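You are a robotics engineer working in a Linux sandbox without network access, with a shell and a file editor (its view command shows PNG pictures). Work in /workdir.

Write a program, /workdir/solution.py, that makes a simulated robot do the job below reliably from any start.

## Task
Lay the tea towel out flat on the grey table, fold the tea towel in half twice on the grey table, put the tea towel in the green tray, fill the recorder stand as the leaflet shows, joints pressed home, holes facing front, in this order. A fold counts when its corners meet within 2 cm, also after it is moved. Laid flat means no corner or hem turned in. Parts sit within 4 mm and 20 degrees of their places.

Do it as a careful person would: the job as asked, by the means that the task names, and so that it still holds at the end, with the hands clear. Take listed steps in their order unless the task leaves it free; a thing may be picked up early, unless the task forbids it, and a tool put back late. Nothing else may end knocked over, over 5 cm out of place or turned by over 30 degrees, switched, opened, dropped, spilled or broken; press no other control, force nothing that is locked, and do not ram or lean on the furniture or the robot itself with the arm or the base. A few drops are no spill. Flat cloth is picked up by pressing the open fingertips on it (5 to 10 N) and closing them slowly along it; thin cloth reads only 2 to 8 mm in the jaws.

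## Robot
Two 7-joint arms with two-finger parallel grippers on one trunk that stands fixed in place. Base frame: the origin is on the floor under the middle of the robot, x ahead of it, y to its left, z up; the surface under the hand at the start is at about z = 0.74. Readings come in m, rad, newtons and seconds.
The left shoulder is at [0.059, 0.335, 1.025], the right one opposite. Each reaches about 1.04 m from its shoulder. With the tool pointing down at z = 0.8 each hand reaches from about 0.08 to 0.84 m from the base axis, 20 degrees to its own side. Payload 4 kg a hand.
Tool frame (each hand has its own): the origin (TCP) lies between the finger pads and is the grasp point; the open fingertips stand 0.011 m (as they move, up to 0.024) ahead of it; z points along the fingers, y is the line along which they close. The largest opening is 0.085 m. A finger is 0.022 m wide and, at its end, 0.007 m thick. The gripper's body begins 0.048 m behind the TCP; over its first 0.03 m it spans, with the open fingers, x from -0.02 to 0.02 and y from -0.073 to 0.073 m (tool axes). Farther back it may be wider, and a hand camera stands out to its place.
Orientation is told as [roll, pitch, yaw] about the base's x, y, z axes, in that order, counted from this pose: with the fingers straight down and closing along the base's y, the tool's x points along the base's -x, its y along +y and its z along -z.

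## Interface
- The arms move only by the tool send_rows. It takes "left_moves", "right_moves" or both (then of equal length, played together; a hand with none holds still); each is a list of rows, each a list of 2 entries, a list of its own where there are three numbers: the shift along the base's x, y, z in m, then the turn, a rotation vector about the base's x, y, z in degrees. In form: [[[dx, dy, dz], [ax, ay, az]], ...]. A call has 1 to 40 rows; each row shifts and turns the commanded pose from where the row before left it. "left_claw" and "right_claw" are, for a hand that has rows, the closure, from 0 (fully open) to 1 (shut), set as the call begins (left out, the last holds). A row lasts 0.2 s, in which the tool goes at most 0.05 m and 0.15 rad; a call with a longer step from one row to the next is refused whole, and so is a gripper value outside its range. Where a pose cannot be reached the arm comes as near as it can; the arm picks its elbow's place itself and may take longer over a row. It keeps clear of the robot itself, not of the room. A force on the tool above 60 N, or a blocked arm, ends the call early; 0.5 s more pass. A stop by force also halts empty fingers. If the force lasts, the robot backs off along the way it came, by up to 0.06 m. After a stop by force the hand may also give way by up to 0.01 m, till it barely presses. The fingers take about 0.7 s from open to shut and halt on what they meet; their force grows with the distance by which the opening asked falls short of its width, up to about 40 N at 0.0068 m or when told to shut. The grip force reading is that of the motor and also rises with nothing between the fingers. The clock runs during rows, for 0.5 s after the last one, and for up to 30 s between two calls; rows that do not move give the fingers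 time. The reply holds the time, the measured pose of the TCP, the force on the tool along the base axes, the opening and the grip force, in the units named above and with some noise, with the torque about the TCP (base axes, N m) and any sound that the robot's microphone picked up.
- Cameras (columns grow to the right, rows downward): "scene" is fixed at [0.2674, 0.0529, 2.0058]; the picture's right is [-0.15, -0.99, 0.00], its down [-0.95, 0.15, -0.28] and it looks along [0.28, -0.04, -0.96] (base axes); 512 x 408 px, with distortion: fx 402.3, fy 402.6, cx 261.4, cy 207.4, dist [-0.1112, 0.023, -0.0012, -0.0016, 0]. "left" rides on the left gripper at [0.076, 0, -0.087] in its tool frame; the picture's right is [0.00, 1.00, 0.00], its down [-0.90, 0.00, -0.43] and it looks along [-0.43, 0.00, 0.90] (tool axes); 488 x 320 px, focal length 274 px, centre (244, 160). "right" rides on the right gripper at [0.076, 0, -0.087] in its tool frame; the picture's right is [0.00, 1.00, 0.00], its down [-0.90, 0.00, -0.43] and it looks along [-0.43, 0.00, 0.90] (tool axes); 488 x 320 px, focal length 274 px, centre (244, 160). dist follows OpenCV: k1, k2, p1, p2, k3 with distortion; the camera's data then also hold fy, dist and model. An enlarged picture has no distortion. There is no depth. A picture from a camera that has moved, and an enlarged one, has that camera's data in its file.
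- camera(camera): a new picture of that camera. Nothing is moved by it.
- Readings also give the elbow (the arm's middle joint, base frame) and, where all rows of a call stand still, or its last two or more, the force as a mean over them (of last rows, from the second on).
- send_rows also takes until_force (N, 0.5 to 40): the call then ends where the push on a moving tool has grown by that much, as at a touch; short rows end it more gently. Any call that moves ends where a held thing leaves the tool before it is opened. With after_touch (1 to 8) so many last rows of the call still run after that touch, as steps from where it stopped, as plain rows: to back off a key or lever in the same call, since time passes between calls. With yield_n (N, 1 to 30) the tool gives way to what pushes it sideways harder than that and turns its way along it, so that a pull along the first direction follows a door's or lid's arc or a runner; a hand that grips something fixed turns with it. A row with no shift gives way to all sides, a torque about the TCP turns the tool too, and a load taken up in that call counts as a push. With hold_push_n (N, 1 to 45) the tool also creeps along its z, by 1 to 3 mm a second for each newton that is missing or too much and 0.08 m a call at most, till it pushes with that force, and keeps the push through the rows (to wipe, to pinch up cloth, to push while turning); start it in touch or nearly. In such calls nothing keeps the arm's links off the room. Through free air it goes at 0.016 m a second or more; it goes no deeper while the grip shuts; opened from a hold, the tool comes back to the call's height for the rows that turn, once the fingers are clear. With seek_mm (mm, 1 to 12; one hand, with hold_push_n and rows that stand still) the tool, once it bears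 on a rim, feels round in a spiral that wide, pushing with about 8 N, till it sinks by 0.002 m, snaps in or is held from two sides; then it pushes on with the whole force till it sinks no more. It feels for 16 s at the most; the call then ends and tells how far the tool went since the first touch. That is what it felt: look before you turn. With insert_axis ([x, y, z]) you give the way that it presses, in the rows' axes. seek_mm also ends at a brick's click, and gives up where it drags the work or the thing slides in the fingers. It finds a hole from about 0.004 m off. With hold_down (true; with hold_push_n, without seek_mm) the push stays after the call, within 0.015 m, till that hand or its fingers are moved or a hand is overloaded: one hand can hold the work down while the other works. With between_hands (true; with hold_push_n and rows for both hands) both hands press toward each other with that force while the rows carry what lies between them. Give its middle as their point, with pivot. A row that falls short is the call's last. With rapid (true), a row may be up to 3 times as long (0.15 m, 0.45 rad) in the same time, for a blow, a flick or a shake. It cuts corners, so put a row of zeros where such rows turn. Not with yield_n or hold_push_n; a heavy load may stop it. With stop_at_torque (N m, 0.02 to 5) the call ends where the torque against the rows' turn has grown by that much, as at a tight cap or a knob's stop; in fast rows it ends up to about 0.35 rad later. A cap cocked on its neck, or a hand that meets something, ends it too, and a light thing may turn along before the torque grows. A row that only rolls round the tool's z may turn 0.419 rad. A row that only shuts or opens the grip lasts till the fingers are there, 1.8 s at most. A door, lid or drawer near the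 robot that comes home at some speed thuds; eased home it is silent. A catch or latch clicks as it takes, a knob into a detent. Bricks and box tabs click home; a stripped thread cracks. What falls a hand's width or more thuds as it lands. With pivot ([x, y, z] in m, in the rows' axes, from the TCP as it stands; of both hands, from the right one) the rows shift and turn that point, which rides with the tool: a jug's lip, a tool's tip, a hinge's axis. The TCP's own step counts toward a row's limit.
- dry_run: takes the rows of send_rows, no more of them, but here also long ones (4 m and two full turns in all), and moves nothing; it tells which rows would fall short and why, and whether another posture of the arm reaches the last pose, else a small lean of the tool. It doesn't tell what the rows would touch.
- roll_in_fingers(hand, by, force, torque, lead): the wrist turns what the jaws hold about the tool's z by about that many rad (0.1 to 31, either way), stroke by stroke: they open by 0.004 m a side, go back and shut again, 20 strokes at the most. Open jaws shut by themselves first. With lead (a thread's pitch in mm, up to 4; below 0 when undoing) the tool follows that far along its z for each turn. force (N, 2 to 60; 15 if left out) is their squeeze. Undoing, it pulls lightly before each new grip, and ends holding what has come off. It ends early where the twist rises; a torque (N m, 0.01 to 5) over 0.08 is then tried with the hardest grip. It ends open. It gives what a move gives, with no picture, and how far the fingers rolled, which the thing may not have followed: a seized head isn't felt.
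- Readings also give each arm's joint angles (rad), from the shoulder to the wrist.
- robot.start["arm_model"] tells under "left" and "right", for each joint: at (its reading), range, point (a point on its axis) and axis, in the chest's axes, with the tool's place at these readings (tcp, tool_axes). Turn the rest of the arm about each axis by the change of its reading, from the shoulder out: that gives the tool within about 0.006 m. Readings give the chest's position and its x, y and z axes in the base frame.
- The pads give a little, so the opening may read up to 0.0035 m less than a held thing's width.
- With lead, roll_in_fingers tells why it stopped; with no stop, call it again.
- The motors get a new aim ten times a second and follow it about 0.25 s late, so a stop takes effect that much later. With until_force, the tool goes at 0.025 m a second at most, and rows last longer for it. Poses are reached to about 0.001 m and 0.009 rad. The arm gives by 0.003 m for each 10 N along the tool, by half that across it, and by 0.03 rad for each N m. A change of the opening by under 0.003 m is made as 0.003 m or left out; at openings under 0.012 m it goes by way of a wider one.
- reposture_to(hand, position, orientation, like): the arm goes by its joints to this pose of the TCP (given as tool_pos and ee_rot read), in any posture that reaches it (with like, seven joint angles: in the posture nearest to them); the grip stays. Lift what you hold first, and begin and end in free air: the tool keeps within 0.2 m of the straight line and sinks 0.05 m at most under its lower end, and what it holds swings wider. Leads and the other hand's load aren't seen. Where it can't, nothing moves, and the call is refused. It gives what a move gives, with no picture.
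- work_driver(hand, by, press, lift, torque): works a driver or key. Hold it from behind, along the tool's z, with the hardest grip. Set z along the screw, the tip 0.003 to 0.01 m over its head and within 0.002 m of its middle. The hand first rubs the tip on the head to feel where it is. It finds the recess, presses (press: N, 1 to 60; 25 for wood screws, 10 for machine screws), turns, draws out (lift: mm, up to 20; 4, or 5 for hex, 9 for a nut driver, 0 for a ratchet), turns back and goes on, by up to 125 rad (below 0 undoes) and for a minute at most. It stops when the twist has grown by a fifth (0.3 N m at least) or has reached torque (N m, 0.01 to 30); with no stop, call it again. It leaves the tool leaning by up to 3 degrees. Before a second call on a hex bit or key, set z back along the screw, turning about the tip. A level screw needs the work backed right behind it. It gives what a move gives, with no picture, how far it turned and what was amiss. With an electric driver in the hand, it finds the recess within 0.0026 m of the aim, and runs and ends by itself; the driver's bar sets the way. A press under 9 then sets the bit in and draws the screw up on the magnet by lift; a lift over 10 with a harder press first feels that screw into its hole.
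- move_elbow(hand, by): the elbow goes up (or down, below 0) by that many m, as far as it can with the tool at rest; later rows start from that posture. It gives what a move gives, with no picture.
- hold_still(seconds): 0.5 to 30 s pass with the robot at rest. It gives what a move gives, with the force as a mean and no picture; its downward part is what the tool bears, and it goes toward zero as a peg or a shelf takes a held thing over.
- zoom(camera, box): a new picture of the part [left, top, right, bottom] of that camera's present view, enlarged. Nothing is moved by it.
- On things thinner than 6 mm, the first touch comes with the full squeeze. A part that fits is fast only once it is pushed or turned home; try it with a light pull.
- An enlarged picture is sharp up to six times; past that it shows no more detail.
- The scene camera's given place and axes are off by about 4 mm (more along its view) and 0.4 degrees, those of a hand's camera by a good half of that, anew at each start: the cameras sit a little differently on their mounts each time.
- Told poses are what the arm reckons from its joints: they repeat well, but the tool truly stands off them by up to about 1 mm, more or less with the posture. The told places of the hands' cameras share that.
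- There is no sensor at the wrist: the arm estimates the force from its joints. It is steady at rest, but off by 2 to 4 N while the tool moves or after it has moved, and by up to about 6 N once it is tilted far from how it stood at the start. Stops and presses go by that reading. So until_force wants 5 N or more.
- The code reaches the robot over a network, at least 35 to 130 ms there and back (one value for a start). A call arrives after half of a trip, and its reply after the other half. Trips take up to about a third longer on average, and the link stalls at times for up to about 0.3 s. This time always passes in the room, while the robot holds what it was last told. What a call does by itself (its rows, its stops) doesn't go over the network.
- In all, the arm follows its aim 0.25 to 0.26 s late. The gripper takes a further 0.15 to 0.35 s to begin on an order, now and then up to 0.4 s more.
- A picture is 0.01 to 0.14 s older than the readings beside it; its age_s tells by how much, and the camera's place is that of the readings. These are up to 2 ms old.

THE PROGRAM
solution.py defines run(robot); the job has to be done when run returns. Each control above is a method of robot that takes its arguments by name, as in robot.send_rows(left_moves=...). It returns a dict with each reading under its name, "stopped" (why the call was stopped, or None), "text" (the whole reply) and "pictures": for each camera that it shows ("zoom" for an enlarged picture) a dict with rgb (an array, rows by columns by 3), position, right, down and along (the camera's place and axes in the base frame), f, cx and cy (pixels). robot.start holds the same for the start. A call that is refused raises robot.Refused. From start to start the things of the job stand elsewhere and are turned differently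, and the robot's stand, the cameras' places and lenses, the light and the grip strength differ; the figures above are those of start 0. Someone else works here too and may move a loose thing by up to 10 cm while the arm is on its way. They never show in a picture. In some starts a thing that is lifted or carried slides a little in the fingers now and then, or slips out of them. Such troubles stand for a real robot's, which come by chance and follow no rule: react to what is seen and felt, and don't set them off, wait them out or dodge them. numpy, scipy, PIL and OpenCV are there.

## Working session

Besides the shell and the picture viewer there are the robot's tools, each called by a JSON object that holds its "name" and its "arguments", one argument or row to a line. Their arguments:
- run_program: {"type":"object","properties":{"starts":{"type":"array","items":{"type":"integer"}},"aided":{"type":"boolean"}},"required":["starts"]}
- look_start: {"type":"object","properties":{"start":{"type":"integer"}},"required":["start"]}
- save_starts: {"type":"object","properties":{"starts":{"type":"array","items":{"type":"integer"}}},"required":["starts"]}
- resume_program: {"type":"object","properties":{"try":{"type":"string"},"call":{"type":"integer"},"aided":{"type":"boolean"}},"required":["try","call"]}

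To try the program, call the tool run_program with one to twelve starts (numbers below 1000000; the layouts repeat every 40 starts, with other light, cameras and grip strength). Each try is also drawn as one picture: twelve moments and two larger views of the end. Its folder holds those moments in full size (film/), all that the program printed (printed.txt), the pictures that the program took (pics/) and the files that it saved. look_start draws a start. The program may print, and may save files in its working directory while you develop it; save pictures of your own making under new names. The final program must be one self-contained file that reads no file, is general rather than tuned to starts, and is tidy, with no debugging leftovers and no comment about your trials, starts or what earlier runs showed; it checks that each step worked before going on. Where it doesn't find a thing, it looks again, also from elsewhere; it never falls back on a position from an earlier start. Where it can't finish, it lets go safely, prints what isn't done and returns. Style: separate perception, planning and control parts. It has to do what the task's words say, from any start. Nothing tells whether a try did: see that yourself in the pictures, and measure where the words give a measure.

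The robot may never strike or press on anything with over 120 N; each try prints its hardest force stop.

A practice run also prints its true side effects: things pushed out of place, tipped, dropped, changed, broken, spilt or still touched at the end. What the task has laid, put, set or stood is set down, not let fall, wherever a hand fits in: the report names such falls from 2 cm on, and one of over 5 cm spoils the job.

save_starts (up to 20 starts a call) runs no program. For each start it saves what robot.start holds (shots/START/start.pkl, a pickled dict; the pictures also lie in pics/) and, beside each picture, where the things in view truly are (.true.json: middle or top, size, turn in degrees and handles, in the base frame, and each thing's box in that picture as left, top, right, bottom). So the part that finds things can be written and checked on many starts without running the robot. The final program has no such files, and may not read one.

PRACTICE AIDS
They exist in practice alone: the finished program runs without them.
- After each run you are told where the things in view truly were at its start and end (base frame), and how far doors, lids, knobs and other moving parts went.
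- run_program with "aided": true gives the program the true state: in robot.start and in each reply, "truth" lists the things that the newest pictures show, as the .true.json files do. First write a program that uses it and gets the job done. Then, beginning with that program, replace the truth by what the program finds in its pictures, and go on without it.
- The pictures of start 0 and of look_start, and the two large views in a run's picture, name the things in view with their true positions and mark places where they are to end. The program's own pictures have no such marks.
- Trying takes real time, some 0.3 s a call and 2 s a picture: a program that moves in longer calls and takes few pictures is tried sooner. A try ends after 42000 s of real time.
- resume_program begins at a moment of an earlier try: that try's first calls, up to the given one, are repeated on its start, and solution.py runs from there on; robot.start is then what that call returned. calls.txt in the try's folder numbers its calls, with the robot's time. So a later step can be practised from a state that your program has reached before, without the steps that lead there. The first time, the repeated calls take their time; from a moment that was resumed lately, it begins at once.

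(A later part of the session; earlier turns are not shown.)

```bash
cd /workdir && ls && wc -l src/*.py && ls dev
```

```text
__pycache__
dev
pics
runs
shots
solution.py
src
start0
view
    89 src/00_head.py
   132 src/10_picture.py
   176 src/20_scene.py
   168 src/30_towel.py
   254 src/40_parts.py
   258 src/50_reach.py
    52 src/55_scene.py
   332 src/60_cloth.py
   149 src/65_grasps.py
   124 src/70_arms.py
    62 src/75_survey.py
   393 src/80_towel.py
   300 src/90_recorder.py
    24 src/99_run.py
  2513 total
__pycache__
b.sh
base.py
build.py
cam.py
cg.sh
ctl.py
ed.py
heaps.py
hv.py
kin.py
lay.py
lay2.py
lg.sh
m.py
mo.py
mont.py
params.json
pk.py
r1.py
rs.py
sol.py
src_centreline
src_ctx10a
src_ctx11a
src_ctx7
src_ctx8
src_ctx9
t1.py
t10.py
t11.py
t12.py
t13.py
t14.py
t15.py
t16.py
t17.py
t18.py
t2.py
t3.py
t4.py
t5.py
t6.py
t7.py
t8.py
t9.py
tc.sh
tg.sh
tl.sh
tow.py
tr.py
tru.py
ts.py
v.py
x1.py
x2.py
x3.py
x4.py
x4_transfer.py
x5.py
xr.py
```

```bash
cd /workdir && cat src/00_head.py src/10_picture.py src/20_scene.py
```

```text
"""Folds the tea towel into the tray, then fills the recorder stand.

The file has three parts: perception (pictures to poses), planning (poses to
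hand poses, no robot calls) and control (the moves, each with its check).
Lengths are in metres, angles in degrees, places in the base frame.
"""
import contextlib
import itertools
from dataclasses import dataclass, field, replace

import cv2
import numpy as np
from scipy import ndimage, optimize
from scipy.spatial.transform import Rotation
import os, sys, pickle, time  # DBG
LOG = open('log.txt', 'a') if os.path.basename(os.path.dirname(os.getcwd())) == 'runs' else sys.stdout  # DBG
def log(*a): print(*[np.round(x, 4).tolist() if isinstance(x, (np.ndarray, float)) else x for x in a], file=LOG, flush=True)  # DBG
KEEP = []  # DBG

HANDS = ('left', 'right')
SIDE = {'left': 1, 'right': -1}
OTHER = {'left': 'right', 'right': 'left'}
UP = np.array([0.0, 0.0, 1.0])
TABLE_Z = 0.74
TABLE_SIZE = np.array([0.64, 1.2])
TRAY_SIZE = np.array([0.28, 0.225])
TRAY_RIM_Z = TABLE_Z + 0.03


class Trouble(Exception):
    """A step did not work."""


def heading(degrees):
    return np.array([np.cos(np.radians(degrees)), np.sin(np.radians(degrees))])


def bearing(vector):
    return float(np.degrees(np.arctan2(vector[1], vector[0])))


def wrap(degrees, half=180.0):
    return (degrees + half) % (2 * half) - half


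def length(vector):
    return float(np.linalg.norm(vector))


def unit(vector):
    vector = np.asarray(vector, float)
    return vector / (np.linalg.norm(vector, axis=-1, keepdims=True) + 1e-12)


def at_height(points, z):
    points = np.asarray(points, float)[..., :2]
    return np.concatenate([points, np.broadcast_to(z, points.shape[:-1])[..., None]], -1)


def turned(axis, degrees):
    return Rotation.from_rotvec(np.asarray(axis, float) * degrees, degrees=True).as_matrix()


def outside(*gaps):
    """Signed distance from a shape that is bounded in several directions at right angles."""
    gaps = np.array(gaps)
    return np.linalg.norm(np.maximum(gaps, 0), axis=0) + np.minimum(gaps.max(0), 0)


@dataclass(eq=False)
class Frame:
    """A place and a direction on the table."""
    origin: np.ndarray
    angle: float

    @property
    def axes(self):
        return np.array([heading(self.angle), heading(self.angle + 90)])

    def world(self, local):
        return self.origin + np.asarray(local, float) @ self.axes

    def local(self, points):
        return (np.asarray(points, float)[..., :2] - self.origin) @ self.axes.T

    def corners(self, size):
        return self.world(np.array([[1, 1], [-1, 1], [-1, -1], [1, -1]]) * np.asarray(size) / 2)


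# ============================================================================
# Perception
# ============================================================================

PICTURE_SIZE = np.array([488, 320])
FOCAL = 274.0


class Picture:
    """A hand camera's picture, with the camera's place corrected by its mount error."""

    def __init__(self, data, mount=np.zeros(6), grey=None):
        self.data = data
        self.rgb = np.asarray(data['rgb'])
        told = np.array([data['right'], data['down'], data['along']], float)
        self.position = np.array(data['position'], float) + mount[:3] @ told
        self.axes = Rotation.from_rotvec(mount[3:]).as_matrix() @ told
        self.f = float(data['f'])
        self.centre = np.array([data['cx'], data['cy']], float) - 0.5
        self.tones = tones(self.rgb, grey) if grey is not None else None
        self.maps = {}

    def like(self, colour):
        if colour not in self.maps:
            self.maps[colour] = likeness(colour, self.tones)
        return self.maps[colour]

    def pixels(self, points):
        seen = (np.asarray(points, float) - self.position) @ self.axes.T
        return self.centre + self.f * seen[..., :2] / np.maximum(seen[..., 2:], 1e-3)

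    def rays(self, pixels):
        return unit(at_height((np.asarray(pixels, float) - self.centre) / self.f, 1.0) @ self.axes)

    def on_plane(self, pixels, z):
        rays = self.rays(pixels)
        return self.position + rays * ((z - self.position[2]) / rays[..., 2:])

    def shows(self, pixels):
        """Which pixels lie in the picture and clear of the open fingers."""
        inside = ((pixels >= 1) & (pixels <= np.array(self.rgb.shape[1::-1]) - 2)).all(-1)
        side, down = np.moveaxis((pixels - self.centre) / self.f, -1, 0)
        return inside & ~((np.abs(side) > 0.32) & (down > 0.11))

    def sample(self, image, points):
        """The image's values at a two-dimensional array of points, and which of them are seen."""
        pixels = self.pixels(points).astype(np.float32)
        values = cv2.remap(image.astype(np.float32), pixels[..., 0], pixels[..., 1], cv2.INTER_LINEAR,
                           borderMode=cv2.BORDER_REPLICATE)
        return values, self.shows(pixels)


class Grid:
    """A raster on the table; rows run along the frame's x, columns along its y."""

    def __init__(self, frame, size, step):
        self.frame, self.step = frame, step
        self.shape = np.round(np.asarray(size) / step).astype(int)
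        self.points = self.world(np.stack(np.indices(self.shape), -1))

    def world(self, cells):
        return self.frame.world((np.asarray(cells) - (self.shape - 1) / 2) * self.step)

    def cells(self, points):
        return self.frame.local(points) / self.step + (self.shape - 1) / 2

    def read(self, image, points):
        cells = np.moveaxis(self.cells(points), -1, 0)
        return ndimage.map_coordinates(np.asarray(image, np.float32), cells, order=1)

    def disc(self, diameter):
        size = int(diameter / self.step) // 2 * 2 + 1
        return cv2.getStructuringElement(cv2.MORPH_ELLIPSE, (size, size))


def log_colour(rgb):
    return np.log(cv2.GaussianBlur(rgb.astype(np.float32), (0, 0), 0.6) + 6)


def table_grey(pictures):
    """The commonest dull colour on the table top before the robot: this camera's rendering of its grey."""
    places = at_height(Grid(Frame(np.array([0.58, 0.0]), 0), (0.28, 0.9), 0.006).points, TABLE_Z)
    colours = np.concatenate([values[seen] for values, seen in (p.sample(log_colour(p.rgb), places) for p in pictures)])
    colours = colours[(np.ptp(colours, axis=1) < 0.4) & (colours[:, 1] > 3.8)]
    stretch = lambda c: np.stack([(c[:, 0] - c[:, 1]) * 4, (c[:, 2] - c[:, 1]) * 4, c[:, 1]], 1)
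    everything = stretch(colours)
    counts = [(np.abs(everything - seed).max(1) < 0.12).sum() for seed in everything[::100]]
    return np.median(colours[np.abs(everything - everything[::100][np.argmax(counts)]).max(1) < 0.12], 0)


def tones(rgb, grey):
    """Redness, blueness and brightness as logarithms, all zero on the grey table."""
    red, green, blue = np.moveaxis(log_colour(rgb) - grey, -1, 0)
    return np.stack([red - green, blue - green, green], -1).astype(np.float32)


def mount_error(pictures):
    """The shift and turn of a hand camera that make its views of the same details agree."""
    sift, found = cv2.SIFT_create(1500, contrastThreshold=0.02), []
    for picture in pictures:
        large = cv2.resize(cv2.cvtColor(picture.rgb, cv2.COLOR_RGB2GRAY), None, fx=2, fy=2,
                           interpolation=cv2.INTER_CUBIC)
        marks, looks = sift.detectAndCompute(large, None)
        pixels = (np.array([mark.pt for mark in marks]).reshape(-1, 2) - 0.75) / 2
        clear = picture.shows(pixels)
        found.append((pixels[clear], looks[clear]) if clear.sum() > 1 else None)
    pairs = []
    for i, j in itertools.combinations(range(len(pictures)), 2):
        if found[i] and found[j] and length(pictures[i].position - pictures[j].position) > 0.03:
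            matches = [(a.queryIdx, a.trainIdx) for a, b in cv2.BFMatcher().knnMatch(found[i][1], found[j][1], 2)
                       if a.distance < 0.75 * b.distance]
            first, second = np.array(matches, int).reshape(-1, 2).T
            pairs.append((i, j, found[i][0][first], found[j][0][second]))
    spread = np.repeat([0.003, np.radians(0.25)], 3)

    def misses(scaled):
        views = [Picture(p.data, scaled * spread) for p in pictures]
        out = []
        for i, j, first, second in pairs:
            a, b = views[i].rays(first), views[j].rays(second)
            base = unit(views[j].position - views[i].position)
            reach = np.hypot(np.linalg.norm(np.cross(a, base), axis=1), np.linalg.norm(np.cross(b, base), axis=1))
            out.append(np.cross(a, b) @ base / reach * FOCAL)
        return np.concatenate(out + [scaled * 0.3])

    scaled = np.zeros(6)
    for tolerance in (2.0, 0.7, 0.3):
        scaled = optimize.least_squares(misses, scaled, loss='cauchy', f_scale=tolerance).x
    log('mount', scaled * spread * np.repeat([1000, 57.3], 3), (np.abs(misses(scaled)) < .5).sum(), (np.abs(misses(0 * scaled)) < .5).sum(), len(misses(scaled)))  # DBG
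    return scaled * spread


def ramp(values, low, high):
    return np.clip((values - low) / (high - low), 0, 1)


def likeness(name, tone):
    """How much each pixel, from 0 to 1, has the named colour."""
    r, b, light = np.moveaxis(tone, -1, 0)
    tint = np.hypot(r, b)
    return {
        'yellow': lambda: ramp(-b - r, 0.15, 0.45) * ramp(r, -0.05, 0.05),
        'green': lambda: ramp(-r, 0.08, 0.3) * ramp(-b, 0.0, 0.1),
        'red': lambda: ramp(r, 0.25, 0.7) * ramp(r + 1.3 * b, -0.05, 0.2),
        'blue': lambda: ramp(b - r, 0.05, 0.5) * ramp(b, 0.05, 0.15),
        'orange': lambda: np.maximum(ramp(r, 0.3, 0.42), ramp(r + 0.6 * b, 0.1, 0.18)) * ramp(-b - 0.33 * r, 0.0, 0.05),
        'cream': lambda: ramp(0.35 * np.maximum(light - 0.1, 0) - b, 0.1, 0.16) * ramp(b, -0.39, -0.28)
        * ramp(r, 0.25, 0.17) * ramp(r, -0.05, -0.01) * ramp(light - 2 * b, -0.35, -0.05),
        'wood': lambda: ramp(r, 0.1, 0.2) * ramp(r, 0.42, 0.35) * ramp(-b, 0.15, 0.25) * ramp(-b - r, 0.35, 0.25),
        'black': lambda: ramp(light, -0.3, -0.55) * ramp(tint, 0.2, 0.1),
        'table': lambda: ramp(np.abs(light + 0.07), 0.4, 0.25) * ramp(tint, 0.1, 0.05),
        'bright': lambda: ramp(light - 1.5 * b, 0.1, 0.25) * ramp(tint, 0.3, 0.2),
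    }[name]()


def mosaic(pictures, grid, name, z, unseen=0.0, merge=np.mean):
    """A colour's map in the level plane at z, merged over the pictures that show each place."""
    layers = [p.sample(p.like(name), at_height(grid.points, z)) for p in pictures]
    stack = np.ma.array([values for values, _ in layers], mask=[~seen for _, seen in layers])
    return np.ma.filled(merge(stack, axis=0), unseen).astype(np.float32)


def scores(grid, maps, pattern, reach, angle):
    """How well a pattern, turned by angle, fits the maps at each cell.

    pattern(x, y) gives one array of weights for each map.
    """
    patch = Grid(Frame(np.zeros(2), grid.frame.angle), [2 * reach // grid.step // 2 * 2 * grid.step + grid.step] * 2,
                 grid.step)
    weights = pattern(*np.moveaxis(Frame(np.zeros(2), angle).local(patch.points), -1, 0))
    return sum(cv2.filter2D(m, -1, w.astype(np.float32), borderType=cv2.BORDER_CONSTANT)
               for m, w in zip(maps, weights))


def best_fit(grid, maps, pattern, reach, angles):
    """The frame in which a pattern fits the maps best, and its score."""
    best = (-np.inf, None)
    for angle in angles:
        score = scores(grid, maps, pattern, reach, angle)
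        cell = np.unravel_index(np.argmax(score), score.shape)
        if score[cell] > best[0]:
            best = (float(score[cell]), Frame(grid.world(cell), float(angle)))
    return best[1], best[0]


def polished(frame, score, shift, turn):
    """The nearby frame with the highest score."""
    moved = lambda v: Frame(frame.origin + v[:2] * shift, frame.angle + v[2] * turn)
    found = optimize.minimize(lambda v: -score(moved(v)), np.zeros(3), method='Nelder-Mead',
                              options=dict(initial_simplex=np.vstack([np.zeros(3), np.eye(3)]), xatol=0.01, fatol=1e-4))
    return moved(found.x), -found.fun


def share(zone):
    return zone / max(zone.sum(), 1)


def box_distance(x, y, size):
    return np.maximum(np.abs(x) - size[0] / 2, np.abs(y) - size[1] / 2)


def rim_points(size, grow, count=24):
    corners = Frame(np.zeros(2), 0).corners(np.asarray(size) + 2 * grow)
    along = np.linspace(0.1, 0.9, count)[:, None]
    return np.concatenate([a + along * (b - a) for a, b in zip(corners, np.roll(corners, -1, 0))])


def find_table(pictures):
    """The grey table's frame, from its front edge and its seam with the white table."""
    best = (0, None)
    for angle in np.arange(-12, 12.1, 0.5):
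        grid = Grid(Frame(np.array([0.5, 0.0]), angle), (0.7, 1.7), 0.004)
        grey, known = mosaic(pictures, grid, 'table', TABLE_Z), mosaic(pictures, grid, 'table', TABLE_Z, 1.0)
        front = (grey[3:] * (1 - known[:-3])).mean(1)
        front[grid.points[3:, grid.shape[1] // 2, 0] > 0.6] = 0
        row = int(round(ndimage.center_of_mass(np.maximum(front - 0.8 * front.max(), 0))[0] + 1.5))
        left = (grey[row:, :-3] * (1 - known[row:, 3:])).mean(0)
        left[:grid.shape[1] * 2 // 3] = 0
        if front.max() + left.max() > best[0]:
            corner = grid.world([row, np.argmax(left) + 1.5])
            best = (front.max() + left.max(), Frame(Frame(corner, angle).world(TABLE_SIZE * [0.5, -0.5]), angle))
    return best[1] if best[0] > 0.6 else None


def table_grid(table, step):
    return Grid(table, TABLE_SIZE + 0.2, step)


def find_tray(pictures, table):
    """The tray's frame, x along its long side and away from the robot."""
    grid = table_grid(table, 0.004)
    green = mosaic(pictures, grid, 'green', TRAY_RIM_Z, merge=np.min)
    band = lambda d: [share((d < 0) & (d > -0.02)) - share((d > 0) & (d < 0.02))]
    frame, score = best_fit(grid, [green], lambda x, y: band(box_distance(x, y, TRAY_SIZE)), 0.21, range(-90, 90, 3))
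    if score < 0.45:
        return None
    grid = Grid(frame, TRAY_SIZE + 0.06, 0.001)
    green = ndimage.gaussian_filter(mosaic(pictures, grid, 'green', TRAY_RIM_Z, merge=np.min), 2)
    inner, outer = rim_points(TRAY_SIZE, -0.003), rim_points(TRAY_SIZE, 0.003)
    return polished(frame, lambda f: (grid.read(green, f.world(inner)) - grid.read(green, f.world(outer))).mean(),
                    0.003, 1)[0]


LEAFLET_SIZE = np.array([0.2, 0.42])
LEAFLET_HEIGHT = 0.27


def find_leaflet(pictures, table):
    """The frame of the leaflet at the back of the table, from the bright card's lower edge and left end."""
    grid = Grid(Frame(table.world([TABLE_SIZE[0] / 5, 0]), table.angle), TABLE_SIZE * [0.55, 0.97], 0.004)
    bright = mosaic(pictures, grid, 'bright', TABLE_Z)
    grey = mosaic(pictures, grid, 'table', TABLE_Z, merge=np.max) * (1 - bright)

    def pattern(x, y):
        card = (y < 0) & (y > -0.3) & (x > 0) & (x < 0.02)
        end = (y < 0) & (y > -0.03) & (x > 0) & (x < 0.03)
        before = (y < 0) & (y > -0.3) & (x < 0) & (x > -0.02)
        beside = (y > 0) & (y < 0.03) & (x > 0) & (x < 0.03)
        return [share(card) - share(before) + share(end) - share(beside), share(before) + share(beside)]

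    corner, score = best_fit(grid, [bright, grey], pattern, 0.31, table.angle + np.arange(-16, 17, 2))
    log('leaflet score', score)  # DBG
    return Frame(corner.world(LEAFLET_SIZE * [0.5, -0.5]), corner.angle) if score > 1.8 else None


STAND_SIZE = np.array([0.27, 0.07])
STAND_TOP_Z = TABLE_Z + 0.016
DISC_RADIUS = 0.022
SEAT_X = {'cream': -0.105, 'red': -0.03, 'blue': 0.045, 'orange': 0.112}
COLOURS = ('blue', 'red', 'cream')


def find_stand(pictures, table):
    """The stand's rough frame, x from the cream disc to the rod's socket."""
    grid = table_grid(table, 0.003)
    maps = [mosaic(pictures, grid, name, STAND_TOP_Z) for name in (*COLOURS, 'black')]

    def pattern(x, y):
        apart = [np.hypot(x - SEAT_X[colour], y) for colour in COLOURS]
        edge = box_distance(x, y, STAND_SIZE)
        plate = share((edge < 0) & (np.min(apart, 0) > DISC_RADIUS)) - share((edge > 0) & (edge < 0.015))
        return [share((d < DISC_RADIUS) & (d > 0.012)) / 3 for d in apart] + [plate]

    frame, score = best_fit(grid, maps, pattern, 0.16, range(-180, 180, 3))
    log('stand score', score)  # DBG
    return frame if score > 0.8 else None



BOARD_SIZE = np.array([0.31, 0.115])
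BOARD_TOP_Z = TABLE_Z + 0.01


def find_board(pictures, table):
    """The drying board's frame, x along its long side."""
    grid = table_grid(table, 0.003)
    wood = mosaic(pictures, grid, 'wood', BOARD_TOP_Z, merge=np.max)
    grey = mosaic(pictures, grid, 'table', BOARD_TOP_Z, merge=np.max)

    def pattern(x, y):
        edge = box_distance(x, y, BOARD_SIZE)
        rim, around = share((edge < 0) & (edge > -0.015)), share((edge > 0) & (edge < 0.015))
        return [rim - around, around - rim]

    frame, score = best_fit(grid, [wood, grey], pattern, 0.19, np.arange(-90, 90, 1.5))
    log('board score', score)  # DBG
    return frame if score > 0.6 else None
```

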